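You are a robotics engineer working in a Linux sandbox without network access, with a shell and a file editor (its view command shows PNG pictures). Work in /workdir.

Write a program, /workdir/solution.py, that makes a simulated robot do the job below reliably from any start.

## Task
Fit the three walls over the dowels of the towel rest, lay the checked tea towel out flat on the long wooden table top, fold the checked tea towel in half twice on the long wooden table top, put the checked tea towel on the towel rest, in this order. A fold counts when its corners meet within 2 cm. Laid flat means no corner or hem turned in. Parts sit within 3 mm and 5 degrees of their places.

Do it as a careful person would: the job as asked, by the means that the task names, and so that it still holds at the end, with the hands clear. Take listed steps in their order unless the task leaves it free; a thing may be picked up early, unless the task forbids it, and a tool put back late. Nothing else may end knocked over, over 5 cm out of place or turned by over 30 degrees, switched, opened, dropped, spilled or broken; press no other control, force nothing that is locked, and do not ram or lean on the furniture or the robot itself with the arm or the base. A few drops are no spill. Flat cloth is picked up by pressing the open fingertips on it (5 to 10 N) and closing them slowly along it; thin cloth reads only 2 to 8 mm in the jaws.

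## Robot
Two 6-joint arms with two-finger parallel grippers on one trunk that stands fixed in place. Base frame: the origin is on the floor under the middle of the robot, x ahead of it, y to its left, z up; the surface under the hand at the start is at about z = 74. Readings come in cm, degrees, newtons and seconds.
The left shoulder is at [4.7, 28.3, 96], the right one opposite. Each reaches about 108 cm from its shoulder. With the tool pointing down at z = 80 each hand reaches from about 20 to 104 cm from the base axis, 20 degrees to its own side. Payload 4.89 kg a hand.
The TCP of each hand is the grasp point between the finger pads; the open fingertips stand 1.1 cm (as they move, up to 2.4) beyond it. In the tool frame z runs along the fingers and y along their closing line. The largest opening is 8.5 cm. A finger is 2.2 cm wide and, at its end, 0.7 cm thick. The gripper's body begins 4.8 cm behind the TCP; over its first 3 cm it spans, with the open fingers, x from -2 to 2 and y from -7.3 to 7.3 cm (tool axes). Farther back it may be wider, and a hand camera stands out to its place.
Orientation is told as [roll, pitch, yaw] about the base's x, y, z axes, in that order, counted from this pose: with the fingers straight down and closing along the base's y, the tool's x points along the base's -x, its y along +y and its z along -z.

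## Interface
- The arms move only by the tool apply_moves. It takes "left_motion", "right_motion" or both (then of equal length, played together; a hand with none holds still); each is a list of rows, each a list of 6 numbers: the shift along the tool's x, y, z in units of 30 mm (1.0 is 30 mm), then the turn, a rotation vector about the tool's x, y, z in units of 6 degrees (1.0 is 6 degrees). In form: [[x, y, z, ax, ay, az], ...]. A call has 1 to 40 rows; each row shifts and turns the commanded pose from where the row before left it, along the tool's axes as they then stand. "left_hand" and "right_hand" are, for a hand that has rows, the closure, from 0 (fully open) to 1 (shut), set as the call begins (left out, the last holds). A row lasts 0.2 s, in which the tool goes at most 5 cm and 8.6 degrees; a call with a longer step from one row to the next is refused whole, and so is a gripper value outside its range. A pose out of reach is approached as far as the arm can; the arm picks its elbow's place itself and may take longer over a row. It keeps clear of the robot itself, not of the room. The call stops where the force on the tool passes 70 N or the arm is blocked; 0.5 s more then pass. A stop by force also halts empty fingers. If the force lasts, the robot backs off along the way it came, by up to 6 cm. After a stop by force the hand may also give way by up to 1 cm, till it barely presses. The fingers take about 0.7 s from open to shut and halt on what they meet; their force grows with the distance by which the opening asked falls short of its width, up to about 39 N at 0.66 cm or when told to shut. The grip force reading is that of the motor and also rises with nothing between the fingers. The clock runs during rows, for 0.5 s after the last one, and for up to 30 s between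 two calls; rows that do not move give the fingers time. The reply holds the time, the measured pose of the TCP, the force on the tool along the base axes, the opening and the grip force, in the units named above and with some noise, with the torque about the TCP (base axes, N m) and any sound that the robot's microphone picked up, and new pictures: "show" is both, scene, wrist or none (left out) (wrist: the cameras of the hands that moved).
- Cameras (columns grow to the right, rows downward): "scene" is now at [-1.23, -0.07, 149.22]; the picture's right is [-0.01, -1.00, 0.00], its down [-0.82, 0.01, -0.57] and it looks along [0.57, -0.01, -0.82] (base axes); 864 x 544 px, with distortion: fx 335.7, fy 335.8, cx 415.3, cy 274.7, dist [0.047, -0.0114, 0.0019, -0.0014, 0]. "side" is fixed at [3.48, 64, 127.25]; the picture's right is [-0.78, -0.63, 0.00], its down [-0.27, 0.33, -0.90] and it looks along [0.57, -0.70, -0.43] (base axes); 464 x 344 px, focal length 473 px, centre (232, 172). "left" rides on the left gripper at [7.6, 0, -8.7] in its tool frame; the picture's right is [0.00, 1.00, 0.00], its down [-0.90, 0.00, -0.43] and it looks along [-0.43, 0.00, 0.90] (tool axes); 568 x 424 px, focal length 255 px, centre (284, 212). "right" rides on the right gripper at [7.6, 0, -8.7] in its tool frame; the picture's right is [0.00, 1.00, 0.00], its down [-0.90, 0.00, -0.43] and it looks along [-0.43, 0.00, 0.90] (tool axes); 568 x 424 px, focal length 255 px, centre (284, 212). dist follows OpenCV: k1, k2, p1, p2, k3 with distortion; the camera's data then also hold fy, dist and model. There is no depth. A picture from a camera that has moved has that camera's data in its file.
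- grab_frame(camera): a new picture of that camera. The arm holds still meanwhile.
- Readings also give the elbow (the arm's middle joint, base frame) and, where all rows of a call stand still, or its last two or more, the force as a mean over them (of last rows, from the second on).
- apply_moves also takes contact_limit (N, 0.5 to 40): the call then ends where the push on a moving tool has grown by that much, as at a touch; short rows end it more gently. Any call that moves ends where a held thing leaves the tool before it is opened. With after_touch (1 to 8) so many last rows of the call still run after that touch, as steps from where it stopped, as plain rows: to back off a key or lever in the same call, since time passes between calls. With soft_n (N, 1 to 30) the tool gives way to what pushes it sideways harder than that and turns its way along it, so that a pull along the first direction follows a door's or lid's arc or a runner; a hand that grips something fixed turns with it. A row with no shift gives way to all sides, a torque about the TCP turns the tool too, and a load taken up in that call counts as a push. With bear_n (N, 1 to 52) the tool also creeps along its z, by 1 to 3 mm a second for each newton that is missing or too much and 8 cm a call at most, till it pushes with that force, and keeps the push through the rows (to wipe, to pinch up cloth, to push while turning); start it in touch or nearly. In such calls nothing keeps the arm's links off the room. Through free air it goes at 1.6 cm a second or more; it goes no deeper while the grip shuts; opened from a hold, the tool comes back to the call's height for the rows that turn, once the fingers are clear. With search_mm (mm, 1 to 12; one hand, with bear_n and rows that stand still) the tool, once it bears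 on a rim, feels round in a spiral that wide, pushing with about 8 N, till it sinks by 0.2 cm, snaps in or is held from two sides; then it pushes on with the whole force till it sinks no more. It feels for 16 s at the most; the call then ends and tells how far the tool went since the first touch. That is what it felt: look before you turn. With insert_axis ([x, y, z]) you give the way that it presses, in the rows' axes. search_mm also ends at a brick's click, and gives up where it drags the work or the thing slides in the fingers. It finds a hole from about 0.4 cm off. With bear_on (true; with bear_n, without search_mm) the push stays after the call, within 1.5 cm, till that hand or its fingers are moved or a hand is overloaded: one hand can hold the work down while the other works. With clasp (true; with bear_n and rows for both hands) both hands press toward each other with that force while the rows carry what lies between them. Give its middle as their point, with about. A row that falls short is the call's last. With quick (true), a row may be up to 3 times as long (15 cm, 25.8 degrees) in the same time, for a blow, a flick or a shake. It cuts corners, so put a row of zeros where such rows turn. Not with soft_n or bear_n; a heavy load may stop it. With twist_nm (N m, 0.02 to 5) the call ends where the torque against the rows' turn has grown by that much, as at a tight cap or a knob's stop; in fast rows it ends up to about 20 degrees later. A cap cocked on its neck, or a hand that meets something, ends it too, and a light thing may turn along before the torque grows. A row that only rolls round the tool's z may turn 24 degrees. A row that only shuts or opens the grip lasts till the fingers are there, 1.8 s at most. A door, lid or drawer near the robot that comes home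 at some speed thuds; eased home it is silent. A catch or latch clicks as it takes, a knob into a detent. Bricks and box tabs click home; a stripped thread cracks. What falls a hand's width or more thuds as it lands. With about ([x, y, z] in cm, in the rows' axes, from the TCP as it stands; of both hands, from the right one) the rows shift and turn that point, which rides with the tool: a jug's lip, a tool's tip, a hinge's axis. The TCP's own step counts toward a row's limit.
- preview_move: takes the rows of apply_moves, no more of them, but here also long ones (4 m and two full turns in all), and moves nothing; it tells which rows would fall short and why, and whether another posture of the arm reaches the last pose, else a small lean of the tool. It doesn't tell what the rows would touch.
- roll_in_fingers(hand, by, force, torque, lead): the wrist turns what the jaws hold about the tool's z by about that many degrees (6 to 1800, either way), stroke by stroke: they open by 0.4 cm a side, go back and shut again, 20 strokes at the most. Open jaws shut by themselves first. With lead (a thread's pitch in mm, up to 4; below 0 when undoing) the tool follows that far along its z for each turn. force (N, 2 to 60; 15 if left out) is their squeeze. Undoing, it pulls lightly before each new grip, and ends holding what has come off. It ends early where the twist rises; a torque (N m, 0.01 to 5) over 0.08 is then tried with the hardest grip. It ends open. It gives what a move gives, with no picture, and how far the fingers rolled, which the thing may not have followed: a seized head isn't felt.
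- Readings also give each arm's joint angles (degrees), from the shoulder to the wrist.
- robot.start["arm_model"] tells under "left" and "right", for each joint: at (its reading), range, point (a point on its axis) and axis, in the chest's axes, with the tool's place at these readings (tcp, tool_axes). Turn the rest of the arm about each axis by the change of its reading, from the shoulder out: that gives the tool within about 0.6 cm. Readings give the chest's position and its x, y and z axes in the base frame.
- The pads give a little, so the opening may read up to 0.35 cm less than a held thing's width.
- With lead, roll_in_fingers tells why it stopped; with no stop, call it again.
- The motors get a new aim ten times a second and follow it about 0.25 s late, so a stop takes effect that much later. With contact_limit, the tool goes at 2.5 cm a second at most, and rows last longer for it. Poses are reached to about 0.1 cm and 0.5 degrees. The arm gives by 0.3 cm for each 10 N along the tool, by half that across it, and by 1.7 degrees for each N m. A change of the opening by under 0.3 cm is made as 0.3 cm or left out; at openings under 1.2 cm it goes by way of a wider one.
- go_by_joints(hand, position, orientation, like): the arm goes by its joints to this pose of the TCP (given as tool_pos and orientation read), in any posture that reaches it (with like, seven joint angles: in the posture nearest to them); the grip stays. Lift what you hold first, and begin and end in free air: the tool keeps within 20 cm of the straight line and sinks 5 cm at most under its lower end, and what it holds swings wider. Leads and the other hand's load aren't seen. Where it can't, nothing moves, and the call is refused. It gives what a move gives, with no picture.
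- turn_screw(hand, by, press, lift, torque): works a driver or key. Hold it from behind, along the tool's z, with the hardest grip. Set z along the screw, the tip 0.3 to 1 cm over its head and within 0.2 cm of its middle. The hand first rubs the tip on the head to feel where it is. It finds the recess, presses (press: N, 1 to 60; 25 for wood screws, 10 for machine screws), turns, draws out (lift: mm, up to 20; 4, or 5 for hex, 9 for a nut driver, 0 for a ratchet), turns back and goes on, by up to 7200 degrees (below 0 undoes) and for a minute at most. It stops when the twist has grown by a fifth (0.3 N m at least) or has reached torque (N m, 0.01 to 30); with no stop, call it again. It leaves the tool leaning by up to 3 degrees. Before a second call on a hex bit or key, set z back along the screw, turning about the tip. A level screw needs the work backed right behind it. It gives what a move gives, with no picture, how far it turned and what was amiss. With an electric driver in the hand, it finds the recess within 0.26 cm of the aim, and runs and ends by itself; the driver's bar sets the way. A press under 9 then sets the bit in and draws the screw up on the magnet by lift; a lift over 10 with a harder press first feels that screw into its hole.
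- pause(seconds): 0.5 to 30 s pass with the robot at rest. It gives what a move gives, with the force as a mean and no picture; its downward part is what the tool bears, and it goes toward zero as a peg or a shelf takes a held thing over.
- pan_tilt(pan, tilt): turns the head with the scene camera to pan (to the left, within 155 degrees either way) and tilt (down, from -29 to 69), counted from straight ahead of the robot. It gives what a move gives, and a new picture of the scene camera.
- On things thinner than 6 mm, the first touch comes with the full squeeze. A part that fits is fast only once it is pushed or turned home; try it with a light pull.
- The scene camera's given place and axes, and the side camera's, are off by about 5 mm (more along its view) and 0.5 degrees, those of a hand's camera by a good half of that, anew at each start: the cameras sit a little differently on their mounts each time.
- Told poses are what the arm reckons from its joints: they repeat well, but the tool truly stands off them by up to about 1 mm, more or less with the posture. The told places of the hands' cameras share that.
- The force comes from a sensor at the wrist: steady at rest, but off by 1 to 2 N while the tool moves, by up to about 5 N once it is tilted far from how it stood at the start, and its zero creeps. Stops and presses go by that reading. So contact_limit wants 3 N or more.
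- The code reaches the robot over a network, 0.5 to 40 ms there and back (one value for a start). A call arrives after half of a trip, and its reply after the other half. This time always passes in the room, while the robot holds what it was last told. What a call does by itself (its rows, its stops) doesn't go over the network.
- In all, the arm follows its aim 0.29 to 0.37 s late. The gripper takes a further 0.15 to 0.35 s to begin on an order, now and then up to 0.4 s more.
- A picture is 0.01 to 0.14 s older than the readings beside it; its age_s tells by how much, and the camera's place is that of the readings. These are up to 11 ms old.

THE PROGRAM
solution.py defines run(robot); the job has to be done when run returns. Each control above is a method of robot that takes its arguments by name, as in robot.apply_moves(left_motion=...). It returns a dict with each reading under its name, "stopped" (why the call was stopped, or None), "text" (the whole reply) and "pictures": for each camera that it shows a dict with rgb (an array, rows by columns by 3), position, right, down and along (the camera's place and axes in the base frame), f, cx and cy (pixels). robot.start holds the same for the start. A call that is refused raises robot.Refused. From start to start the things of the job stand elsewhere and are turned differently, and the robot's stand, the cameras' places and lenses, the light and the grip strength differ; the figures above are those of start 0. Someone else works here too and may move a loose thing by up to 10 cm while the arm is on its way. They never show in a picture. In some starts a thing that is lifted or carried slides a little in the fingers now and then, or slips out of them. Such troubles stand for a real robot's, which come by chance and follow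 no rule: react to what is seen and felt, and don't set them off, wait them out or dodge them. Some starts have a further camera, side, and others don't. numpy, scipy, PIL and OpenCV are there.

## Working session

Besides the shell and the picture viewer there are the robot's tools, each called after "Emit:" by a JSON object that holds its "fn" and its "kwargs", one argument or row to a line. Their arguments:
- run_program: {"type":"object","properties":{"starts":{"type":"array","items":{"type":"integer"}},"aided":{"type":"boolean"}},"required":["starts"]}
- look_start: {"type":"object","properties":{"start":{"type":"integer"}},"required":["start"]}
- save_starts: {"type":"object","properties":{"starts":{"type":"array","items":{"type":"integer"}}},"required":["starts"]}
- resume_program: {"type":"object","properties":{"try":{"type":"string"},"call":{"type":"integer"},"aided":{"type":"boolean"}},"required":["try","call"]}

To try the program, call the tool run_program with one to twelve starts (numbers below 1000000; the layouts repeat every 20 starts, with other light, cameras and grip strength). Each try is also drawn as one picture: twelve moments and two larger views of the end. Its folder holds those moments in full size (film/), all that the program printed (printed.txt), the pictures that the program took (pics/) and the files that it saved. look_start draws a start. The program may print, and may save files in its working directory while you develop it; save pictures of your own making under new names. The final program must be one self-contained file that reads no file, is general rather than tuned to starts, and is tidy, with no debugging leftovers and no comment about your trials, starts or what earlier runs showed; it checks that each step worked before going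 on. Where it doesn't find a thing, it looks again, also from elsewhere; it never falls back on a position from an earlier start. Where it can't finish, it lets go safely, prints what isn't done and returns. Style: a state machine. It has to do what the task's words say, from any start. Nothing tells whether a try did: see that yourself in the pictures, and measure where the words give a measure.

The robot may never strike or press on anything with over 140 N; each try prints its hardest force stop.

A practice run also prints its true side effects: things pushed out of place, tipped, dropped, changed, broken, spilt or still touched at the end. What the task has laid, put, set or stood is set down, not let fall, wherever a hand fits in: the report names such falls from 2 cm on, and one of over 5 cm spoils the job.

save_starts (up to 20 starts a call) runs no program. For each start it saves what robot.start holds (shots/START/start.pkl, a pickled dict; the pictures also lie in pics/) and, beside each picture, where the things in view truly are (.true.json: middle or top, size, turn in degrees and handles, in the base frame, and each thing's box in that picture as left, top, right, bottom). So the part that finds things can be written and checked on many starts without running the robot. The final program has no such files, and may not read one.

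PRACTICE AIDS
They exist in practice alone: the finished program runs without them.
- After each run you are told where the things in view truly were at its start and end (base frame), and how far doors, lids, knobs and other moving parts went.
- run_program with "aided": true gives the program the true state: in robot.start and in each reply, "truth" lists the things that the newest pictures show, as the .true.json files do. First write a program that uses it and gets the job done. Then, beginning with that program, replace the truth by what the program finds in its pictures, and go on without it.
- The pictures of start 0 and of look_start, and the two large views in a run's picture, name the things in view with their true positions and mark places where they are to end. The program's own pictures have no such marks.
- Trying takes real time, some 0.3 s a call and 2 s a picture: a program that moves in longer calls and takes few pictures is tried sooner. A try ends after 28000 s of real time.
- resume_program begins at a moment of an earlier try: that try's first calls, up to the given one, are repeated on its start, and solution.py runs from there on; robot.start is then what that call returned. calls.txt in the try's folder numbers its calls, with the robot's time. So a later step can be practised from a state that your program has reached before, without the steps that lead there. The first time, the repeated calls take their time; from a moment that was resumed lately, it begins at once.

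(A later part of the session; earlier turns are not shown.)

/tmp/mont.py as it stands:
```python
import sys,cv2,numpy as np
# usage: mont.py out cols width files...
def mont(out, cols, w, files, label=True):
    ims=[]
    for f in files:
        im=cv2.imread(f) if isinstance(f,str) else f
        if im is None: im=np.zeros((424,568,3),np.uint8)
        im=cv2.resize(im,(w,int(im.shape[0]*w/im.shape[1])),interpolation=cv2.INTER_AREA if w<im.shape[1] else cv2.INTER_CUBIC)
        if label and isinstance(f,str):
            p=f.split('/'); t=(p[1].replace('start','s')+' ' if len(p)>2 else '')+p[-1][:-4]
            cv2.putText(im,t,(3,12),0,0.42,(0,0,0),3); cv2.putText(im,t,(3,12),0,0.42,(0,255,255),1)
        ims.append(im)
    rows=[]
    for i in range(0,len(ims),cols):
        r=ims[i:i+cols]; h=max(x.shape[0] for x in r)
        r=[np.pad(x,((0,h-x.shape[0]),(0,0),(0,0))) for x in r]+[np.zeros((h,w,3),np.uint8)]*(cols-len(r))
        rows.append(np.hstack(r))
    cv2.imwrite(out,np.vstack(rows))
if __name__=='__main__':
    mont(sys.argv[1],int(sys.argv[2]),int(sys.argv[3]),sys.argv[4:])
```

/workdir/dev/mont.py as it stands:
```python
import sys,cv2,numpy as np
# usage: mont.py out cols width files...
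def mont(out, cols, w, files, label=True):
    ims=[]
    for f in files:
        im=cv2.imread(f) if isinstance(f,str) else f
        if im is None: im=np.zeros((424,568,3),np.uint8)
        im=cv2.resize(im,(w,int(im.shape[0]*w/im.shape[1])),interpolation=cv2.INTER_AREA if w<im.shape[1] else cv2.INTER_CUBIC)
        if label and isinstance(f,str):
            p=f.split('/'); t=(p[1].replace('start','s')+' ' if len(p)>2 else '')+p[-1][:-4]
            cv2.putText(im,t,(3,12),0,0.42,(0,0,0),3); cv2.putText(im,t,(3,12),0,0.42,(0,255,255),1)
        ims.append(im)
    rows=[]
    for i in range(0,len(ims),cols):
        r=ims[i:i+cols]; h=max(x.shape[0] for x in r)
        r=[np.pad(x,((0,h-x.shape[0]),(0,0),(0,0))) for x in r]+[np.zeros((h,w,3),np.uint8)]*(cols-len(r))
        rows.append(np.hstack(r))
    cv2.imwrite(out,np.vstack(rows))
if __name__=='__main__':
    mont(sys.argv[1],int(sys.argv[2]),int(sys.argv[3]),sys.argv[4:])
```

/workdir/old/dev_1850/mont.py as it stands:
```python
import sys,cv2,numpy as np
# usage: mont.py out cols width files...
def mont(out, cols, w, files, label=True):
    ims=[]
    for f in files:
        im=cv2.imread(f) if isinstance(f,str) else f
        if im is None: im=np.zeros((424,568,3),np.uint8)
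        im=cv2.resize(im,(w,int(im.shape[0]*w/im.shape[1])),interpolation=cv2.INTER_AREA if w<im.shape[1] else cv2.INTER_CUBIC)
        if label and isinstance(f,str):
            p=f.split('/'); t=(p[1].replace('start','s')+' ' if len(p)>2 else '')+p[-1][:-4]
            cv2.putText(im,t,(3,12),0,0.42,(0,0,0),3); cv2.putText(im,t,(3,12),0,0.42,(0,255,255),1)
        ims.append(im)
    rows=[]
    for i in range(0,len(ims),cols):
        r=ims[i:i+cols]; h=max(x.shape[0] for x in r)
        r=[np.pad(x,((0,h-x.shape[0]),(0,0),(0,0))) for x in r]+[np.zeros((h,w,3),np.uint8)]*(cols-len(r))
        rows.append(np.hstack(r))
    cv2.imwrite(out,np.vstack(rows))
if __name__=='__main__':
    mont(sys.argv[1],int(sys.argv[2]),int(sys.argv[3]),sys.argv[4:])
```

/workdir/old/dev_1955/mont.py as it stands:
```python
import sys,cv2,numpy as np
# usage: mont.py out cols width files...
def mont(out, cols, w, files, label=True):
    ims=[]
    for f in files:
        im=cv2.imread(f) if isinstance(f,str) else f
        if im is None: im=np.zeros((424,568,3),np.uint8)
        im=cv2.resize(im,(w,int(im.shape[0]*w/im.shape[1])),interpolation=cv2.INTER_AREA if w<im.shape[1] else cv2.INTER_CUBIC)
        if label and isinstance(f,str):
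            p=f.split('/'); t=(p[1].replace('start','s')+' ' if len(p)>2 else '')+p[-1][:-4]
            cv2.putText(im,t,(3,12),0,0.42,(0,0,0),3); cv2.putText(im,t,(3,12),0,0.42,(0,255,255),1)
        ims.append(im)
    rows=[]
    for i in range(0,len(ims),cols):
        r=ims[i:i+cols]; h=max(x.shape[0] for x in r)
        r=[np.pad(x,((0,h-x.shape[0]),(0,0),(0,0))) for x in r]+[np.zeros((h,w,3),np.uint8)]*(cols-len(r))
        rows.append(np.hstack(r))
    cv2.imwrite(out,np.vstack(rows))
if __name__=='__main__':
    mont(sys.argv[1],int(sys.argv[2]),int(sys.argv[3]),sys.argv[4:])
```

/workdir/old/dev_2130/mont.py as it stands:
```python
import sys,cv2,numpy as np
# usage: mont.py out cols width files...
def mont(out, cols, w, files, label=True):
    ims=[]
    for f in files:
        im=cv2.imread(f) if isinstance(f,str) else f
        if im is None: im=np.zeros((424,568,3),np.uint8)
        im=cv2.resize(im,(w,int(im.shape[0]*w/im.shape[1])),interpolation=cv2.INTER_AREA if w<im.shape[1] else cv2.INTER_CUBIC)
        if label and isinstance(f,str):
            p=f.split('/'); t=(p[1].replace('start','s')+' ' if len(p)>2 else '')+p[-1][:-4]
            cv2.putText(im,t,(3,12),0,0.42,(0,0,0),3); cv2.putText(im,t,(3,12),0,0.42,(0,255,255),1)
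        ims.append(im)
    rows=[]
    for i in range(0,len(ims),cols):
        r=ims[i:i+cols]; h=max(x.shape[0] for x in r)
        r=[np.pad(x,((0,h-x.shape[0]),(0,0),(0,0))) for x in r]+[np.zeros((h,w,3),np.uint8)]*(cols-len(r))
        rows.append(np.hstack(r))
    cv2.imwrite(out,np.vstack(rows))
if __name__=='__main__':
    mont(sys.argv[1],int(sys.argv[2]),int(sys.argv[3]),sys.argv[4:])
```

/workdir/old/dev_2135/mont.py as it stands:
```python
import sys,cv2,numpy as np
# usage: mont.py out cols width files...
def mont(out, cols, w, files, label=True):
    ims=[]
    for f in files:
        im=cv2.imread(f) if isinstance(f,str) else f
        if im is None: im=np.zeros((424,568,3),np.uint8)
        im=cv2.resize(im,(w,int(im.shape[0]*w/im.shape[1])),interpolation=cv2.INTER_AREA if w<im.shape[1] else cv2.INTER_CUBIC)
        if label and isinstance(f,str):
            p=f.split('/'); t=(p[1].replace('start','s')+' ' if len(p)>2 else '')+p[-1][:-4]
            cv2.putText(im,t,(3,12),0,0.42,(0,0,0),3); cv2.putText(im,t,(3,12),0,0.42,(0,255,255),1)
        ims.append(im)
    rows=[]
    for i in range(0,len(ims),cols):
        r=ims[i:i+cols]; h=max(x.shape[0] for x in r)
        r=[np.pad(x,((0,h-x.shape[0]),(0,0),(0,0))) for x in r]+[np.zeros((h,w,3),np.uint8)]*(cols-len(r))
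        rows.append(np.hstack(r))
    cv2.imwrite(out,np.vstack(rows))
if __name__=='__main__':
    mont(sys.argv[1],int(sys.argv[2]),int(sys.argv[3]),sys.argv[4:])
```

Emit:
{"fn": "run_program", "kwargs": {
  "starts": [201,214,210,219,213,206],
  "aided": true
}}

```text
start 201: the program ran to its end; ended at 1286 s after 718 calls; force stops 0; side effects: none; picture: runs/062_start201/film.png
truly, at the start (base frame, cm): towel rest middle [50.6, -16.2, 75.5], turned -89.0 degrees; long wall middle [33.7, -23.0, 75.8], turned -84.0 degrees; short wall middle [27.5, -26.2, 75.8], turned -91.0 degrees; short wall middle [22.8, -29.7, 75.8], turned -90.0 degrees; checked tea towel middle [49.0, 15.9, 76.1], its own corners [[47.9, 25.1, 76.9], [43.0, 11.6, 74.1], [45.2, 6.5, 75.9], [58.1, 23.8, 74.1]], 23% lying open; long wooden table top top [54.0, 5.0, 74.0], turned 90.0 degrees; towel rest top [49.7, -16.2, 75.2], turned -89.0 degrees; towel rest leaflet middle [76.7, -14.4, 87.3], turned -87.0 degrees; descaler box middle [44.5, -53.0, 75.4], turned 0.0 degrees; sponge box middle [54.0, -60.5, 75.8], turned -90.0 degrees; scourer box middle [41.5, -61.5, 75.9], turned 0.0 degrees
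truly, at the end (base frame, cm): towel rest middle [50.6, -16.2, 75.5], turned -89.0 degrees; long wall middle [61.7, -16.0, 77.0], turned -89.0 degrees; short wall middle [49.4, -1.4, 77.0], turned 1.0 degrees; short wall middle [50.0, -31.0, 77.0], turned 1.0 degrees; checked tea towel middle [42.1, 27.1, 74.3], its own corners [[35.2, 53.8, 74.1], [53.4, 19.1, 74.1], [35.0, 0.7, 74.1], [57.6, 34.5, 74.5]], 59% lying open; long wooden table top top [54.0, 5.0, 74.0], turned 90.0 degrees; towel rest top [49.7, -16.2, 75.2], turned -89.0 degrees; cutlery cup middle [53.5, 62.5, 78.3], turned -90.0 degrees; drying peg middle [53.5, 69.4, 77.4], turned -90.0 degrees; glass tier middle [39.0, 69.8, 76.1], turned -90.0 degrees; descaler box middle [44.5, -53.0, 75.4], turned 0.0 degrees; glove box middle [31.0, -53.0, 75.3], turned 0.0 degrees; drying peg middle [53.5, 75.2, 77.4], turned -90.0 degrees; scourer box middle [41.5, -61.5, 75.9], turned 0.0 degrees; sponge box middle [54.0, -60.5, 75.8], turned -90.0 degrees
truly, parts that move: brown carton left top flap turns from 90 (shut) to 0 (open) degrees: 0 at the start, 0 to 0 on the way, 0 at the end; brown carton left wall turns from 90 (shut) to 0 (open) degrees: 2 at the start, 2 to 2 on the way, 2 at the end; brown carton front top flap turns from 90 (shut) to 0 (open) degrees: 0 at the start, 0 to 0 on the way, 0 at the end
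Setback in fit_wall: the right hand's move ended early: stopped in row 8 (right hand): the held thing left the tool; the commanded pose is now the measured one
Setback in draw_out: the towel is not where it was seen
Setback in draw_out: the towel is not where it was seen
Setback in draw_out: the towel is not where it was seen
Setback in double_over: the towel is not where it was seen
Setback in draw_out: the towel is not where it was seen
Setback in open_out: the towel shows no free flap
Setback in draw_out: the towel is not where it was seen
Setback in draw_out: the towel is not where it was seen
Setback in draw_out: the towel is not where it was seen
Setback in draw_out: the towel is not where it was seen
Setback in survey: the towel was not seen whole
Setback in lay_again: the towel is not where it was seen
Not done: laying the towel flat, the first fold, the second fold, putting the towel on the rest

start 214: the program ran to its end; ended at 684 s after 389 calls; force stops 1, the hardest at 70 N; side effects: tea towel is still touched; picture: runs/062_start214/film.png
truly, at the start (base frame, cm): towel rest middle [61.4, -23.0, 75.5], turned 99.0 degrees; long wall middle [44.0, -18.5, 75.8], turned -92.0 degrees; short wall middle [39.2, -17.8, 75.8], turned -87.0 degrees; short wall middle [34.5, -30.1, 75.8], turned 90.0 degrees; checked tea towel middle [59.6, 14.5, 76.3], its own corners [[62.6, 23.9, 76.1], [51.2, 12.2, 74.3], [53.7, 8.8, 77.6], [70.7, 13.2, 74.1]], 22% lying open; long wooden table top top [64.0, 5.0, 74.0], turned 90.0 degrees; towel rest top [62.3, -22.8, 75.2], turned 99.0 degrees; descaler box middle [54.5, -53.0, 75.4], turned 0.0 degrees; glove box middle [41.0, -53.0, 75.3], turned 0.0 degrees; sponge box middle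 [64.0, -60.5, 75.8], turned -90.0 degrees; scourer box middle [51.5, -61.5, 75.9], turned 0.0 degrees; towel rest leaflet middle [86.9, -15.0, 87.3], turned -90.0 degrees; dish soap box middle [39.0, -61.5, 75.5], turned 0.0 degrees
truly, at the end (base frame, cm): towel rest middle [61.5, -23.0, 75.5], turned 99.0 degrees; long wall middle [50.5, -24.7, 77.0], turned -81.0 degrees; short wall middle [64.7, -37.4, 77.0], turned 9.0 degrees; short wall middle [60.1, -8.2, 77.0], turned -171.0 degrees; checked tea towel middle [47.9, 8.5, 78.1], its own corners [[56.8, 13.9, 74.3], [56.1, 14.2, 74.1], [57.0, 13.9, 74.7], [57.4, 13.5, 74.7]], 16% lying open; long wooden table top top [64.0, 5.0, 74.0], turned 90.0 degrees; towel rest top [62.4, -22.8, 75.2], turned 99.0 degrees
truly, parts that move: brown carton left wall turns from 90 (shut) to 0 (open) degrees: 2 at the start, 2 to 2 on the way, 2 at the end; brown carton left bottom flap turns from 90 (shut) to 0 (open) degrees: 0 at the start, 0 to 0 on the way, 0 at the end; brown carton left top flap turns from 90 (shut) to 0 (open) degrees: 0 at the start, 0 to 0 on the way, 0 at the end
Setback in fit_wall: the right hand's move ended early: stopped in row 5 (right hand): the held thing left the tool; the commanded pose is now the measured one
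Setback in even_up: the left hand's move ended early: stopped in row 11 (right hand): the force on the tool passed its limit at 70 N (the readings are from after the stop); the commanded pose is now the measured one
Setback in put_towel_down: the left hand's move ended early: out of reach
Setback in put_towel_down: the left hand's move ended early: out of reach
Setback in put_towel_down: the left hand's move ended early: out of reach
Setback in put_towel_down: the left hand's move ended early: out of reach
Setback in put_towel_down: the left hand's move ended early: out of reach
Setback in put_towel_down: the left hand's move ended early: out of reach
Setback in put_towel_down: the left hand's move ended early: out of reach
Setback in put_towel_down: the left hand's move ended early: out of reach
Setback in give_up: the left hand's move ended early: out of reach
Setback in give_up: the left hand's move ended early: out of reach
Setback in give_up: the left hand's move ended early: out of reach
Not done: the second fold, putting the towel on the rest

start 210: the program ran to its end; ended at 774 s after 413 calls; force stops 0; side effects: none; picture: runs/062_start210/film.png
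truly, at the start (base frame, cm): towel rest middle [80.9, -15.0, 75.5], turned 84.0 degrees; long wall middle [62.3, -25.8, 75.8], turned -90.0 degrees; short wall middle [58.5, -27.5, 75.8], turned -89.0 degrees; short wall middle [52.4, -21.6, 75.8], turned -91.0 degrees; checked tea towel middle [73.9, 22.5, 76.0], its own corners [[74.0, 32.3, 76.0], [69.5, 17.6, 74.1], [70.0, 14.9, 77.4], [84.1, 29.0, 74.1]], 23% lying open; long wooden table top top [84.0, 5.0, 74.0], turned 90.0 degrees; towel rest top [81.8, -15.1, 75.2], turned 84.0 degrees; glove box middle [61.0, -53.0, 75.3], turned 0.0 degrees
truly, at the end (base frame, cm): towel rest middle [80.9, -15.2, 75.5], turned 84.0 degrees; long wall middle [69.8, -14.0, 77.0], turned -96.0 degrees; short wall middle [80.3, -30.0, 77.0], turned -6.0 degrees; short wall middle [83.3, -0.6, 77.0], turned -6.0 degrees; checked tea towel middle [81.3, -14.3, 75.6], its own corners [[88.5, -3.7, 75.5], [87.7, -4.3, 75.3], [88.1, -4.1, 75.8], [88.8, -4.3, 75.7]], 28% lying open; long wooden table top top [84.0, 5.0, 74.0], turned 90.0 degrees; towel rest top [81.8, -15.3, 75.2], turned 84.0 degrees; glove box middle [61.0, -53.0, 75.3], turned 0.0 degrees
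truly, parts that move: brown carton left bottom flap turns from 90 (shut) to 0 (open) degrees: 0 at the start, 0 to 0 on the way, 0 at the end; brown carton front bottom flap turns from 90 (shut) to 0 (open) degrees: 0 at the start, 0 to 0 on the way, 0 at the end; brown carton left wall turns from 90 (shut) to 0 (open) degrees: 2 at the start, 2 to 2 on the way, 2 at the end
Setback in fit_wall: the right hand's move ended early: stopped in row 7 (right hand): the held thing left the tool; the commanded pose is now the measured one
Setback in fit_wall: the right hand's move ended early: stopped in row 3 (right hand): the held thing left the tool; the commanded pose is now the measured one
The job is done.

start 219: the program ran to its end; ended at 1256 s after 633 calls; force stops 0; side effects: none; picture: runs/062_start219/film.png
truly, at the start (base frame, cm): towel rest middle [59.2, -17.7, 75.5], turned 91.0 degrees; long wall middle [42.9, -21.3, 75.8], turned -93.0 degrees; short wall middle [38.8, -23.5, 75.8], turned -90.0 degrees; short wall middle [35.4, -23.5, 75.8], turned 90.0 degrees; checked tea towel middle [53.3, 22.9, 76.3], its own corners [[52.3, 33.4, 74.1], [47.5, 18.3, 74.1], [47.9, 16.4, 76.5], [63.2, 26.9, 74.1]], 27% lying open; long wooden table top top [64.0, 5.0, 74.0], turned 90.0 degrees; towel rest top [60.1, -17.7, 75.2], turned 91.0 degrees; descaler box middle [54.5, -53.0, 75.4], turned 0.0 degrees; glove box middle [41.0, -53.0, 75.3], turned 0.0 degrees; cutlery cup middle [63.5, 62.5, 78.3], turned -90.0 degrees; towel rest leaflet middle [85.5, -20.7, 87.3], turned -93.0 degrees
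truly, at the end (base frame, cm): towel rest middle [59.3, -17.7, 75.5], turned 91.0 degrees; long wall middle [48.1, -17.9, 77.0], turned -89.0 degrees; short wall middle [60.5, -32.5, 77.0], turned 1.0 degrees; short wall middle [59.9, -2.9, 77.0], turned -179.0 degrees; checked tea towel middle [43.9, 24.2, 74.4], its own corners [[37.7, 51.1, 75.1], [54.8, 11.9, 74.1], [37.6, 0.4, 74.1], [58.9, 33.4, 76.4]], 53% lying open; long wooden table top top [64.0, 5.0, 74.0], turned 90.0 degrees; towel rest top [60.2, -17.7, 75.2], turned 91.0 degrees; glove box middle [41.0, -53.0, 75.3], turned 0.0 degrees; glass tier middle [49.0, 69.8, 76.1], turned -90.0 degrees; cutlery cup middle [63.5, 62.5, 78.3], turned -90.0 degrees; descaler box middle [54.5, -53.0, 75.4], turned 0.0 degrees; drying peg middle [63.5, 69.4, 77.4], turned -90.0 degrees; dish soap box middle [39.0, -61.5, 75.5], turned 0.0 degrees; scourer box middle [51.5, -61.5, 75.9], turned 0.0 degrees
truly, parts that move: brown carton left wall turns from 90 (shut) to 0 (open) degrees: 2 at the start, 2 to 2 on the way, 2 at the end; brown carton left bottom flap turns from 90 (shut) to 0 (open) degrees: 0 at the start, 0 to 0 on the way, 0 at the end; brown carton left top flap turns from 90 (shut) to 0 (open) degrees: 0 at the start, 0 to 0 on the way, 0 at the end
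Not done: laying the towel flat, the first fold, the second fold, putting the towel on the rest

start 213: the program ran to its end; ended at 717 s after 372 calls; force stops 0; side effects: none; picture: runs/062_start213/film.png
truly, at the start (base frame, cm): towel rest middle [70.6, -21.3, 75.5], turned -91.0 degrees; long wall middle [53.7, -29.6, 75.8], turned 93.0 degrees; short wall middle [47.0, -26.0, 75.8], turned -92.0 degrees; short wall middle [41.9, -21.4, 75.8], turned -87.0 degrees; checked tea towel middle [70.8, 25.4, 76.2], its own corners [[69.4, 35.5, 75.1], [63.4, 18.5, 74.4], [68.0, 18.6, 77.5], [78.7, 29.9, 74.1]], 24% lying open; long wooden table top top [74.0, 5.0, 74.0], turned 90.0 degrees; towel rest top [69.7, -21.3, 75.2], turned -91.0 degrees; descaler box middle [64.5, -53.0, 75.4], turned 0.0 degrees; scourer box middle [61.5, -61.5, 75.9], turned 0.0 degrees; glove box middle [51.0, -53.0, 75.3], turned 0.0 degrees; sponge box middle [74.0, -60.5, 75.8], turned -90.0 degrees; dish soap box middle [49.0, -61.5, 75.5], turned 0.0 degrees
truly, at the end (base frame, cm): towel rest middle [70.6, -21.3, 75.5], turned -91.0 degrees; long wall middle [81.8, -21.4, 77.0], turned 89.0 degrees; short wall middle [69.9, -6.5, 77.0], turned 0.0 degrees; short wall middle [69.6, -36.1, 77.0], turned -1.0 degrees; checked tea towel middle [69.9, -21.3, 75.6], its own corners [[77.1, -11.5, 75.8], [76.6, -11.0, 76.0], [76.1, -9.7, 75.3], [76.7, -10.6, 75.9]], 27% lying open; long wooden table top top [74.0, 5.0, 74.0], turned 90.0 degrees; towel rest top [69.7, -21.3, 75.2], turned -91.0 degrees; glove box middle [51.0, -53.0, 75.3], turned 0.0 degrees; glass tier middle [59.0, 69.8, 76.1], turned -90.0 degrees; dish soap box middle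 [49.0, -61.5, 75.5], turned 0.0 degrees
truly, parts that move: brown carton left bottom flap turns from 90 (shut) to 0 (open) degrees: 0 at the start, 0 to 0 on the way, 0 at the end; brown carton left wall turns from 90 (shut) to 0 (open) degrees: 2 at the start, 2 to 2 on the way, 2 at the end; brown carton front bottom flap turns from 90 (shut) to 0 (open) degrees: 0 at the start, 0 to 0 on the way, 0 at the end; brown carton left top flap turns from 90 (shut) to 0 (open) degrees: 0 at the start, 0 to 0 on the way, 0 at the end
The job is done.

start 206: the program ran to its end; ended at 647 s after 347 calls; force stops 0; side effects: none; picture: runs/062_start206/film.png
truly, at the start (base frame, cm): towel rest middle [63.9, -26.7, 75.5], turned 89.0 degrees; long wall middle [47.6, -37.2, 75.8], turned -88.0 degrees; short wall middle [43.0, -41.1, 75.8], turned -88.0 degrees; short wall middle [38.4, -35.5, 75.8], turned -85.0 degrees; checked tea towel middle [67.5, 4.6, 76.2], its own corners [[68.3, 15.1, 76.2], [57.4, 0.4, 74.1], [62.6, -2.1, 76.3], [78.1, 10.3, 74.1]], 27% lying open; long wooden table top top [69.0, -10.0, 74.0], turned 90.0 degrees; towel rest top [64.8, -26.7, 75.2], turned 89.0 degrees; glove box middle [46.0, -68.0, 75.3], turned 0.0 degrees; towel rest leaflet middle [88.5, -17.5, 87.3], turned -90.0 degrees
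truly, at the end (base frame, cm): towel rest middle [64.0, -26.9, 75.5], turned 89.0 degrees; long wall middle [52.9, -26.7, 77.0], turned -91.0 degrees; short wall middle [64.7, -41.7, 77.0], turned -1.0 degrees; short wall middle [65.0, -12.1, 77.0], turned -1.0 degrees; checked tea towel middle [64.5, -26.0, 75.6], its own corners [[70.8, -14.8, 75.5], [70.0, -15.1, 75.3], [70.3, -15.0, 76.0], [71.2, -15.3, 76.1]], 27% lying open; long wooden table top top [69.0, -10.0, 74.0], turned 90.0 degrees; towel rest top [64.9, -26.9, 75.2], turned 89.0 degrees; glass tier middle [54.0, 54.8, 76.1], turned -90.0 degrees; cutlery cup middle [68.5, 47.5, 78.3], turned -90.0 degrees; drying peg middle [68.5, 54.4, 77.4], turned -90.0 degrees; corner cap middle [40.0, 74.9, 75.1], turned -90.0 degrees; drying peg middle [68.5, 60.2, 77.4], turned -90.0 degrees; corner cap middle [45.5, 77.9, 75.1], turned -90.0 degrees; drying peg middle [68.5, 66.0, 77.4], turned -90.0 degrees
truly, parts that move: brown carton left bottom flap turns from 90 (shut) to 0 (open) degrees: 0 at the start, 0 to 0 on the way, 0 at the end; brown carton left wall turns from 90 (shut) to 0 (open) degrees: 2 at the start, 2 to 2 on the way, 2 at the end
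The job is done.
```

```bash
cd /workdir && python3 dev/seq.py 062 2>&1 | cut -c1-190; grep -h "curls\|flap w" runs/062_start*/log.txt | cut -c1-200
```

```text
== 062_start201
   ! 144.4 fit_wall the right hand's move ended early: stopped in row 8 (right hand): the held thing 
 310 fit_wall 0.23 80.9 [17.9  18.81] d6.34 a185  [0322] n12.6 s5.71
   ! 313.4 draw_out the towel is not where it was seen
 322 put_towel 0.23 80.9 [18.19 18.78] d6.41 a200  [0332] n12.3 s6.22
   ! 325.5 draw_out the towel is not where it was seen
 334 put_towel 0.23 80.9 [17.81 18.83] d6.21 a184  [0322] n12.1 s5.61
   ! 336.8 draw_out the towel is not where it was seen
 346 put_towel 0.23 80.9 [18.4  18.77] d6.37 a269  [0313] n13.3 s6.02
 383 draw_out 0.27 81.4 [13.5  24.98] d5.58 a148 0.27
   ! 388.6 double_over the towel is not where it was seen
 398 put_towel 0.27 81.4 [10.85 24.88] d4.45 a138  [0030] n7.2 s-1.06
   ! 402.2 draw_out the towel is not where it was seen
 411 put_towel 0.27 81.4 [13.78 31.75] d8.31 a257  [0330] n8.3 s-8.76
 450 draw_out 0.37 79.0 [15.02 37.3 ] d9.14 a230 0.32
 523 double_ov 0.63 78.1 [13.85 44.69] d9.47 a120 0.32,0.27 [2222] n5.8 s-8.10
 560 draw_out 0.32 77.1 [12.2  37.65] d5.30 a251 0.27
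 640 double_ov 0.45 78.2 [13.5  39.43] d3.83 a359 0.35,0.27 [0033] n9.3 s1.84
 675 draw_out 0.29 79.5 [12.97 29.56] d3.60 a253 0.32
 750 double_ov 0.51 76.9 [ 9.89 46.99] d6.03 a154 0.43,0.24
   ! 750.2 open_out the towel shows no free flap
 757 put_towel 0.51 76.9 [10.68 29.74] d6.54 a121  [3232] n0.5 s-0.11
   ! 760.1 draw_out the towel is not where it was seen
 767 put_towel 0.51 76.9 [11.42 46.43] d6.56 a201  [3232] n0.5 s6.25
   ! 770.6 draw_out the towel is not where it was seen
 783 put_towel 0.51 76.9 [19.03 44.21] d9.84 a559  [0333] n21.9 s1.58
   ! 786.0 draw_out the towel is not where it was seen
 793 put_towel 0.51 76.9 [19.09 44.48] d9.78 a577  [0333] n21.8 s1.53
 831 draw_out 0.37 78.3 [13.07 43.75] d6.39 a382 0.32
 909 double_ov 0.57 76.1 [20.65 46.06] d11.13 a552 0.24,0.32
 963 open_out 0.67 77.5 [23.69 26.26] d9.04 a153 0.27,0.24 [0200] n14.0 s-5.22
   ! 976.3 draw_out the towel is not where it was seen
 985 put_towel 0.68 77.5 [22.65 32.44] d8.11 a255  [0303] n19.8 s7.42
 1020 draw_out 0.31 78.7 [17.17 33.69] d10.40 a278 0.27
 1097 double_ov 0.58 76.1 [22.08 46.67] d11.67 a540 0.24,0.24
   ! 1162.5 survey the towel was not seen whole
 1170 put_towel 0.91 76.3 [27.62 42.42] d3.05 a999  [3022] n27.1 s3.85
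   ! 1174.1 lay_again the towel is not where it was seen
 1183 put_towel 0.91 76.3 [26.96 43.02] d6.85 a614  [3332] n18.6 s7.53
 1219 draw_out 0.30 78.6 [10.07 37.96] d4.65 a135 0.27
== 062_start206
 182 fit_wall 0.27 81.5 [20.14 21.09] d6.26 a327  [1303] n13.4 s5.12
 230 draw_out 0.29 81.5 [17.93 29.57] d6.61 a360 0.16,0.19
 304 double_ov 0.49 77.3 [22.91 47.87] d15.56 a573 0.24,0.24
 365 open_out 0.94 75.7 [28.28 43.63] d1.37 a1198 0.19,0.08,0.24 [3333] n27.6 s1.07
 400 pull_diag 0.99 75.0 [28.87 44.27] d0.75 a1255  [3333] n28.7 s1.23
 428 pull_hems 0.99 74.6 [29.31 44.24] d0.72 a1277  [3333] n28.7 s0.25
None [3333] n28.7 s0.25
 473 fold_acro 0.50 75.6 [29.9  22.02] d0.74 a644 0.27,0.24
 536 fold_alon 0.26 75.9 [15.15 22.22] d0.66 a326 0.32,0.68
 589 even_up 0.26 76.0 [15.05 22.3 ] d0.70 a324 0.32,0.32
 644 put_on_re 0.27 76.9 [15.48 22.51] d0.79 a334 0.32,0.35
== 062_start210
   ! 145.1 fit_wall the right hand's move ended early: stopped in row 7 (right hand): the held thing 
   ! 166.9 fit_wall the right hand's move ended early: stopped in row 3 (right hand): the held thing 
 217 fit_wall 0.23 80.6 [18.92 18.97] d5.38 a284  [0312] n11.5 s4.32
 254 draw_out 0.29 79.5 [13.73 34.1 ] d9.25 a340 0.35
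 327 double_ov 0.59 76.7 [23.89 47.27] d13.84 a721 0.2,0.25
 376 open_out 0.87 77.5 [27.43 42.22] d2.64 a1070 0.25,0.25 [0033] n25.1 s-0.82
 426 lay_again 0.82 76.1 [24.71 44.3 ] d2.37 a1033 0.25,0.25 [3303] n21.0 s-1.00
 477 lay_again 0.84 76.4 [24.62 44.07] d1.67 a1041 0.25,0.28 [3333] n21.6 s1.42
 514 pull_diag 0.98 74.9 [28.61 44.02] d0.99 a1231  [3333] n28.3 s1.70
 544 pull_hems 0.99 74.4 [29.13 44.15] d0.66 a1265  [3333] n28.5 s0.64
None [3333] n28.5 s0.64
 571 square_up 1.00 74.4 [29.39 44.21] d0.67 a1279  [3333] n28.7 s-0.12
 607 fold_acro 0.52 75.1 [29.49 22.02] d0.65 a637 0.28,0.33
 663 fold_alon 0.27 75.8 [14.95 22.33] d0.67 a322 0.4,0.47
 717 even_up 0.27 75.6 [15.06 22.23] d0.72 a321 0.47,0.47
 771 put_on_re 0.28 77.0 [15.35 22.42] d0.78 a331 0.4,0.40
== 062_start213
 170 fit_wall 0.24 81.7 [19.31 19.94] d4.77 a299  [0000] n12.8 s3.79
 207 draw_out 0.32 78.9 [16.01 28.99] d5.06 a383 0.28
 283 double_ov 0.59 76.9 [22.84 47.47] d11.18 a725 0.2,0.28
 337 open_out 0.90 76.1 [29.   42.27] d4.93 a1129 0.0,0.25,0.25 [1333] n28.1 s-5.25
 383 lay_again 0.84 77.6 [25.33 44.46] d2.73 a1064 0.25,0.25 [3333] n24.5 s-0.21
 420 pull_diag 0.98 76.3 [28.59 44.69] d1.23 a1243  [3333] n28.1 s2.36
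 450 pull_hems 0.97 75.9 [28.86 44.31] d1.19 a1252  [3333] n28.3 s1.25
 482 unbend 0.99 74.7 [28.97 44.37] d1.03 a1263  [3333] n28.7 s1.48
None [3333] n28.7 s1.48
 509 square_up 1.00 74.7 [29.22 44.38] d0.69 a1277  [3333] n28.7 s0.06
 547 fold_acro 0.53 75.5 [29.49 22.22] d0.63 a643 0.28,0.25
 606 fold_alon 0.27 75.8 [14.91 22.02] d0.62 a316 0.28,0.48
 660 even_up 0.26 75.7 [15.04 21.95] d0.75 a318 0.31,0.48
 714 put_on_re 0.27 77.2 [15.25 23.  ] d1.28 a334 0.36,0.45
== 062_start214
   ! 84.5 fit_wall the right hand's move ended early: stopped in row 5 (right hand): the held thing 
 259 fit_wall 0.22 81.0 [22.56 16.82] d6.67 a277  [3001] n17.8 s-1.03
 294 draw_out 0.31 80.0 [16.61 34.01] d9.37 a382 1.18
 368 double_ov 0.60 76.4 [22.5  47.85] d11.59 a727 0.18,0.3
 421 open_out 0.95 75.9 [29.28 42.71] d2.49 a1203 0.22,0.22 [3130] n26.9 s0.27
 467 lay_again 0.88 75.4 [25.86 44.44] d1.67 a1126 0.22,0.22 [3133] n24.4 s1.37
 506 pull_diag 0.99 75.1 [28.94 44.14] d0.91 a1253  [3333] n28.4 s1.19
 541 pull_hems 1.00 74.6 [29.33 44.29] d0.69 a1279  [3333] n28.5 s0.32
None [3333] n28.5 s0.32
 585 fold_acro 0.50 75.3 [29.69 22.22] d0.82 a643 0.3,0.3
 642 fold_alon 0.28 75.7 [15.15 22.42] d0.77 a326 0.41,0.52
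   ! 664.2 even_up the left hand's move ended early: stopped in row 11 (right hand): the force on the
   ! 666.9 put_towel_down the left hand's move ended early: out of reach
   ! 668.7 put_towel_down the left hand's move ended early: out of reach
   ! 670.4 put_towel_down the left hand's move ended early: out of reach
   ! 672.2 put_towel_down the left hand's move ended early: out of reach
   ! 673.9 put_towel_down the left hand's move ended early: out of reach
   ! 675.6 put_towel_down the left hand's move ended early: out of reach
   ! 677.4 put_towel_down the left hand's move ended early: out of reach
   ! 679.1 put_towel_down the left hand's move ended early: out of reach
   ! 680.9 give_up the left hand's move ended early: out of reach
   ! 682.6 give_up the left hand's move ended early: out of reach
   ! 684.4 give_up the left hand's move ended early: out of reach
== 062_start219
 164 fit_wall 0.27 81.6 [20.45 19.83] d5.95 a314  [0102] n9.9 s3.07
 214 draw_out 0.30 81.4 [17.51 26.87] d7.37 a361 0.16,0.52
 306 double_ov 0.54 77.1 [20.68 45.24] d10.82 a651 0.12,0.24,0.24
 359 open_out 0.89 77.1 [27.29 43.62] d2.44 a1119 0.28,1.12 [3103] n25.2 s2.32
 408 lay_again 0.77 75.0 [22.35 44.37] d1.71 a968 0.28,0.24 [3133] n21.0 s1.84
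 449 pull_diag 0.90 75.9 [28.04 43.55] d2.21 a1148  [0133] n24.9 s2.62
 499 lay_again 0.77 75.5 [22.29 44.43] d0.92 a968 0.24,0.28 [3313] n20.7 s0.96
 540 pull_diag 0.72 75.9 [22.03 45.39] d3.65 a904  [3313] n20.3 s7.34
 574 pull_hems 0.80 76.1 [23.77 44.57] d2.05 a1020  [3313] n21.8 s3.20
 610 draw_out 0.40 78.9 [20.48 36.51] d13.06 a484 0.24
 690 double_ov 0.55 76.7 [20.67 48.23] d10.90 a692 0.24,0.28
 738 open_out 0.88 77.5 [27.82 43.72] d2.95 a1121 0.2,0.24 [3333] n24.8 s1.75
 779 pull_diag 0.94 75.8 [28.4  44.25] d2.70 a1180  [3303] n25.8 s4.23
 825 lay_again 0.77 75.6 [22.42 44.44] d1.96 a965 0.24,0.24 [3113] n20.3 s2.32
 866 pull_diag 0.82 75.5 [24.47 44.22] d3.17 a1025  [0113] n22.7 s5.89
 916 lay_again 0.76 75.4 [22.22 44.44] d1.65 a967 0.24,0.28 [3113] n20.9 s2.16
 960 pull_diag 0.78 75.9 [23.86 44.6 ] d2.71 a991  [3300] n23.7 s5.61
 1006 lay_again 0.78 76.0 [22.83 44.64] d1.37 a996 0.24,0.24 [3133] n21.0 s1.26
 1049 pull_diag 0.90 75.9 [27.88 43.84] d1.73 a1168  [0333] n24.9 s1.43
 1096 lay_again 0.81 76.0 [23.83 44.55] d1.97 a1029 0.24,0.24 [3313] n21.0 s1.92
 1137 pull_diag 0.82 75.9 [24.68 44.22] d2.24 a1031  [3300] n24.5 s4.30
 1174 draw_out 0.38 77.2 [15.22 44.47] d9.49 a452 0.28
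 1251 double_ov 0.53 77.0 [21.35 47.48] d11.48 a651 0.28,0.4
[1409|436.3]    curls [0.23, 0.23, 0.22, 0.23] [0, 0, 0, 0]
[1722|551.6]    curls [0.23, 0.1, 0.35, 0.22] [0, 0, 0, 0]
[1551|457.7]    curls [1.47, -0.08, 0.24, 0.07] [0, 0, 0, 0]
[1563|463.7]    flap w 0.17 [[80.8, -1.9, 74.1], [83.1, 41.9, 74.2], [53.6, 42.8, 74.1], [53.0, -0.2, 76.0]] 1.00 76.00 gaps [43.9, 43.0, 27.9, 29.5, 52.3, 51.8]
[1610|489.9]    curls [0.5, -0.05, 0.21, 0.08] [0, 0, 0, 0]
[1610|548.7]    curls [0.38, 0.52, 0.36, 0.11] [0, 0, 0, 0]
```

```bash
cd /workdir && ls runs/062_start201/ | grep sk_ | head -60 | tr '\n' ' '; ls runs/062_start201/pics | wc -l; ls runs/062_start201/pics | sed -n 1,400p | grep png | tr '\n' ' ' | cut -c1-1500; echo; python3 dev/mont.py /tmp/m.png 5 300 $(ls runs/062_start201/sk_*survey*.png | sed -n '1p;5p;8p;9p;14p;17p;20p;23p;25p;27p')
```

```text
sk_001_stray.png sk_002_survey.png sk_003_close.png sk_004_survey.png sk_005_close.png sk_006_survey.png sk_007_close.png sk_008_survey.png sk_009_close.png sk_010_survey.png sk_011_survey.png sk_012_survey.png sk_013_close.png sk_014_survey.png sk_015_close.png sk_016_survey.png sk_017_close.png sk_018_tail.png sk_019_close.png sk_020_snap2.png sk_021_survey.png sk_022_close.png sk_023_survey.png sk_024_survey.png sk_025_close.png sk_026_tail.png sk_027_close.png sk_028_snap2.png sk_029_survey.png sk_030_survey.png sk_031_close.png sk_032_survey.png sk_033_close.png sk_034_tail.png sk_035_close.png sk_036_snap2.png sk_037_survey.png sk_038_survey.png sk_039_close.png sk_040_survey.png sk_041_close.png sk_042_survey.png sk_043_survey.png sk_044_survey.png sk_045_close.png sk_046_survey.png sk_047_close.png sk_048_tail.png sk_049_close.png sk_050_snap2.png sk_051_survey.png sk_052_survey.png sk_053_close.png sk_054_close.png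 sk_055_snap2.png sk_056_survey.png sk_057_close.png sk_058_close.png sk_059_survey.png sk_060_close.png 318
000_left.png 000_right.png 000_scene.png 000_side.png 002_scene.png 004_right.png 008_left.png 011_left.png 013_left.png 016_left.png 018_left.png 021_left.png 023_left.png 027_right.png 030_right.png 032_right.png 035_right.png 037_right.png 040_right.png 042_right.png 046_right.png 048_right.png 051_right.png 054_right.png 062_right.png 075_right.png 078_right.png 080_right.png 101_right.png 103_right.png 105_right.png 109_right.png 123_right.png 125_right.png 127_right.png 129_right.png 132_right.png 134_right.png 164_right.png 166_right.png 168_right.png 171_right.png 182_right.png 195_right.png 197_right.png 199_right.png 220_right.png 222_right.png 224_right.png 227_right.png 238_right.png 250_right.png 252_scene.png 254_left.png 256_left.png 260_scene.png 262_left.png 264_left.png 268_scene.png 270_left.png 272_left.png 276_scene.png 278_left.png 280_left.png 294_left.png 296_scene.png 298_left.png 300_left.png 304_scene.png 306_left.png 308_left.png 312_scene.png 314_left.png 316_left.png 333_left.png 335_left.png 348_right.png 350_right.png 360_scene.png 366_left.png 368_left.png 383_left.png 385_scene.png 387_left.png 389_left.png 401_right.png 403_right.png 413_scene.png 419_left.png 421_scene.png 423_left.png 425_left.png 439_left.png 441_left.png 455_right.png 458_right.png 468_scene.png 474_left.png 478_scene.png 480_left.png 482_left.png 486_scene.png 488_left.png 490_left.png 494_scene.png 496_left.png 498_scene.png 500_left.png 502_left.png 506_scene.png 508_
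```

View /tmp/m.png

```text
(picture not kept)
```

```bash
cd /workdir && awk -F'[|\\]]' '$2+0>640 && $2+0<672' runs/062_start214/log.txt | cut -c1-260; tail -32 runs/062_start214/trace.txt | cut -c1-300
```

```text
[1985|642.2]    seen [[58.8, 21.1, 74.4], [58.0, 21.1, 74.1], [58.9, 21.2, 74.8], [59.5, 21.1, 74.7]] 0.28 75.70 gaps [0.9, 0.6, 0.8, 1.1, 0.4, 1.6]
[1985|642.2] sheet [15.15 22.42] dent 0.77 [51.9  10.11  0.  ] area 326.20
[1985|642.2] STATE check_folds
[1985|642.2] STATE even_up
[2027|658.9]    pinched 4.50 () [('right', 0.52, 7.7)]
[2067|664.2]    short left [ 45.01  18.39  79.7  -89.47 -45.1   -0.11] [ 45.04  17.01  78.25 -89.49 -45.    -0.4 ]
[2067|664.2] SETBACK even_up the left hand's move ended early: stopped in row 11 (right hand): the force on the tool passed its limit at 70 N (the readings are from after the stop); the commanded pose is now the measured one
[2067|664.2] STATE put_towel_down
[2086|666.9]    short left [ 45.03  18.43  88.9  -89.47 -45.3   -0.11] [ 42.   50.  108.4   0.    0.    0. ]
[2086|666.9] SETBACK put_towel_down the left hand's move ended early: out of reach
[2086|666.9] STATE put_towel_down
[2101|668.7]    short left [ 45.05  18.43  88.91 -89.47 -45.4   -0.11] [ 42.   50.  108.4   0.    0.    0. ]
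[2101|668.7] SETBACK put_towel_down the left hand's move ended early: out of reach
[2101|668.7] STATE put_towel_down
[2117|670.4]    short left [ 45.05  18.43  88.91 -89.47 -45.4   -0.11] [ 42.   50.  108.4   0.    0.    0. ]
[2117|670.4] SETBACK put_towel_down the left hand's move ended early: out of reach
[2117|670.4] STATE put_towel_down
671.3 apply_moves [1] {'left_hand': 0.3529411764705882} l [ 45.05  18.44  88.91 -89.47 -45.4   -0.11] F[ 0.   1.9 -3.5] w5.51 g0  
      ['stops so far: 1, the hardest at 70 N']
672.2 apply_moves [18] {} l [ 45.05  18.44  88.91 -89.47 -45.4   -0.11] F[ 0.3  1.8 -2.9] w5.51 g0  
      ['stops so far: 1, the hardest at 70 N']
673.0 apply_moves [1] {'left_hand': 0.3529411764705882} l [ 45.05  18.44  88.91 -89.47 -45.4   -0.11] F[ 0.3  2.  -2.8] w5.51 g0  
      ['stops so far: 1, the hardest at 70 N']
673.9 apply_moves [18] {} l [ 45.05  18.44  88.92 -89.47 -45.4   -0.11] F[ 0.8  2.5 -2.9] w5.51 g0  
      ['stops so far: 1, the hardest at 70 N']
674.8 apply_moves [1] {'left_hand': 0.3529411764705882} l [ 45.05  18.44  88.92 -89.51 -45.4    0.  ] F[-0.7  1.5 -2.6] w5.51 g0  
      ['stops so far: 1, the hardest at 70 N']
675.6 apply_moves [18] {} l [ 45.05  18.44  88.92 -89.51 -45.4    0.  ] F[ 1.1  2.6 -3.2] w5.51 g0  
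      ['stops so far: 1, the hardest at 70 N']
676.5 apply_moves [1] {'left_hand': 0.3529411764705882} l [ 45.05  18.44  88.92 -89.51 -45.4    0.  ] F[ 0.2  1.5 -3. ] w5.51 g0  
      ['stops so far: 1, the hardest at 70 N']
677.4 apply_moves [18] {} l [ 45.05  18.44  88.92 -89.51 -45.4    0.  ] F[-0.9  1.9 -2.6] w5.51 g0  
      ['stops so far: 1, the hardest at 70 N']
678.3 apply_moves [1] {'left_hand': 0.3529411764705882} l [ 45.05  18.44  88.92 -89.51 -45.4    0.  ] F[-0.2  1.5 -2.8] w5.51 g0  
      ['stops so far: 1, the hardest at 70 N']
679.1 apply_moves [18] {} l [ 45.05  18.44  88.92 -89.51 -45.4    0.  ] F[ 0.3  2.2 -2.5] w5.51 g0  
      ['stops so far: 1, the hardest at 70 N']
680.0 apply_moves [1] {'left_hand': 0.3529411764705882} l [ 45.05  18.44  88.92 -89.51 -45.4    0.  ] F[ 0.1  2.2 -2.5] w5.51 g0  
      ['stops so far: 1, the hardest at 70 N']
680.9 apply_moves [18] {} l [ 45.05  18.44  88.92 -89.51 -45.4    0.  ] F[ 0.9  2.3 -3.2] w5.51 g0  
      ['stops so far: 1, the hardest at 70 N']
681.8 apply_moves [1] {'left_hand': 0.3529411764705882} l [ 45.05  18.44  88.91 -89.51 -45.5    0.  ] F[ 0.5  0.7 -1.1] w5.51 g0  
      ['stops so far: 1, the hardest at 70 N']
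682.6 apply_moves [18] {} l [ 45.05  18.44  88.92 -89.51 -45.5    0.  ] F[-0.6  2.4 -1.9] w5.51 g0  
      ['stops so far: 1, the hardest at 70 N']
683.5 apply_moves [1] {'left_hand': 0.3529411764705882} l [ 45.06  18.45  88.93 -89.41 -45.5   -0.08] F[ 1.1  3.6 -2.8] w5.51 g0  
      ['stops so far: 1, the hardest at 70 N']
684.4 apply_moves [18] {} l [ 45.06  18.45  88.93 -89.41 -45.5   -0.08] F[-0.5  2.3 -1.8] w5.51 g0  
      ['stops so far: 1, the hardest at 70 N']
```

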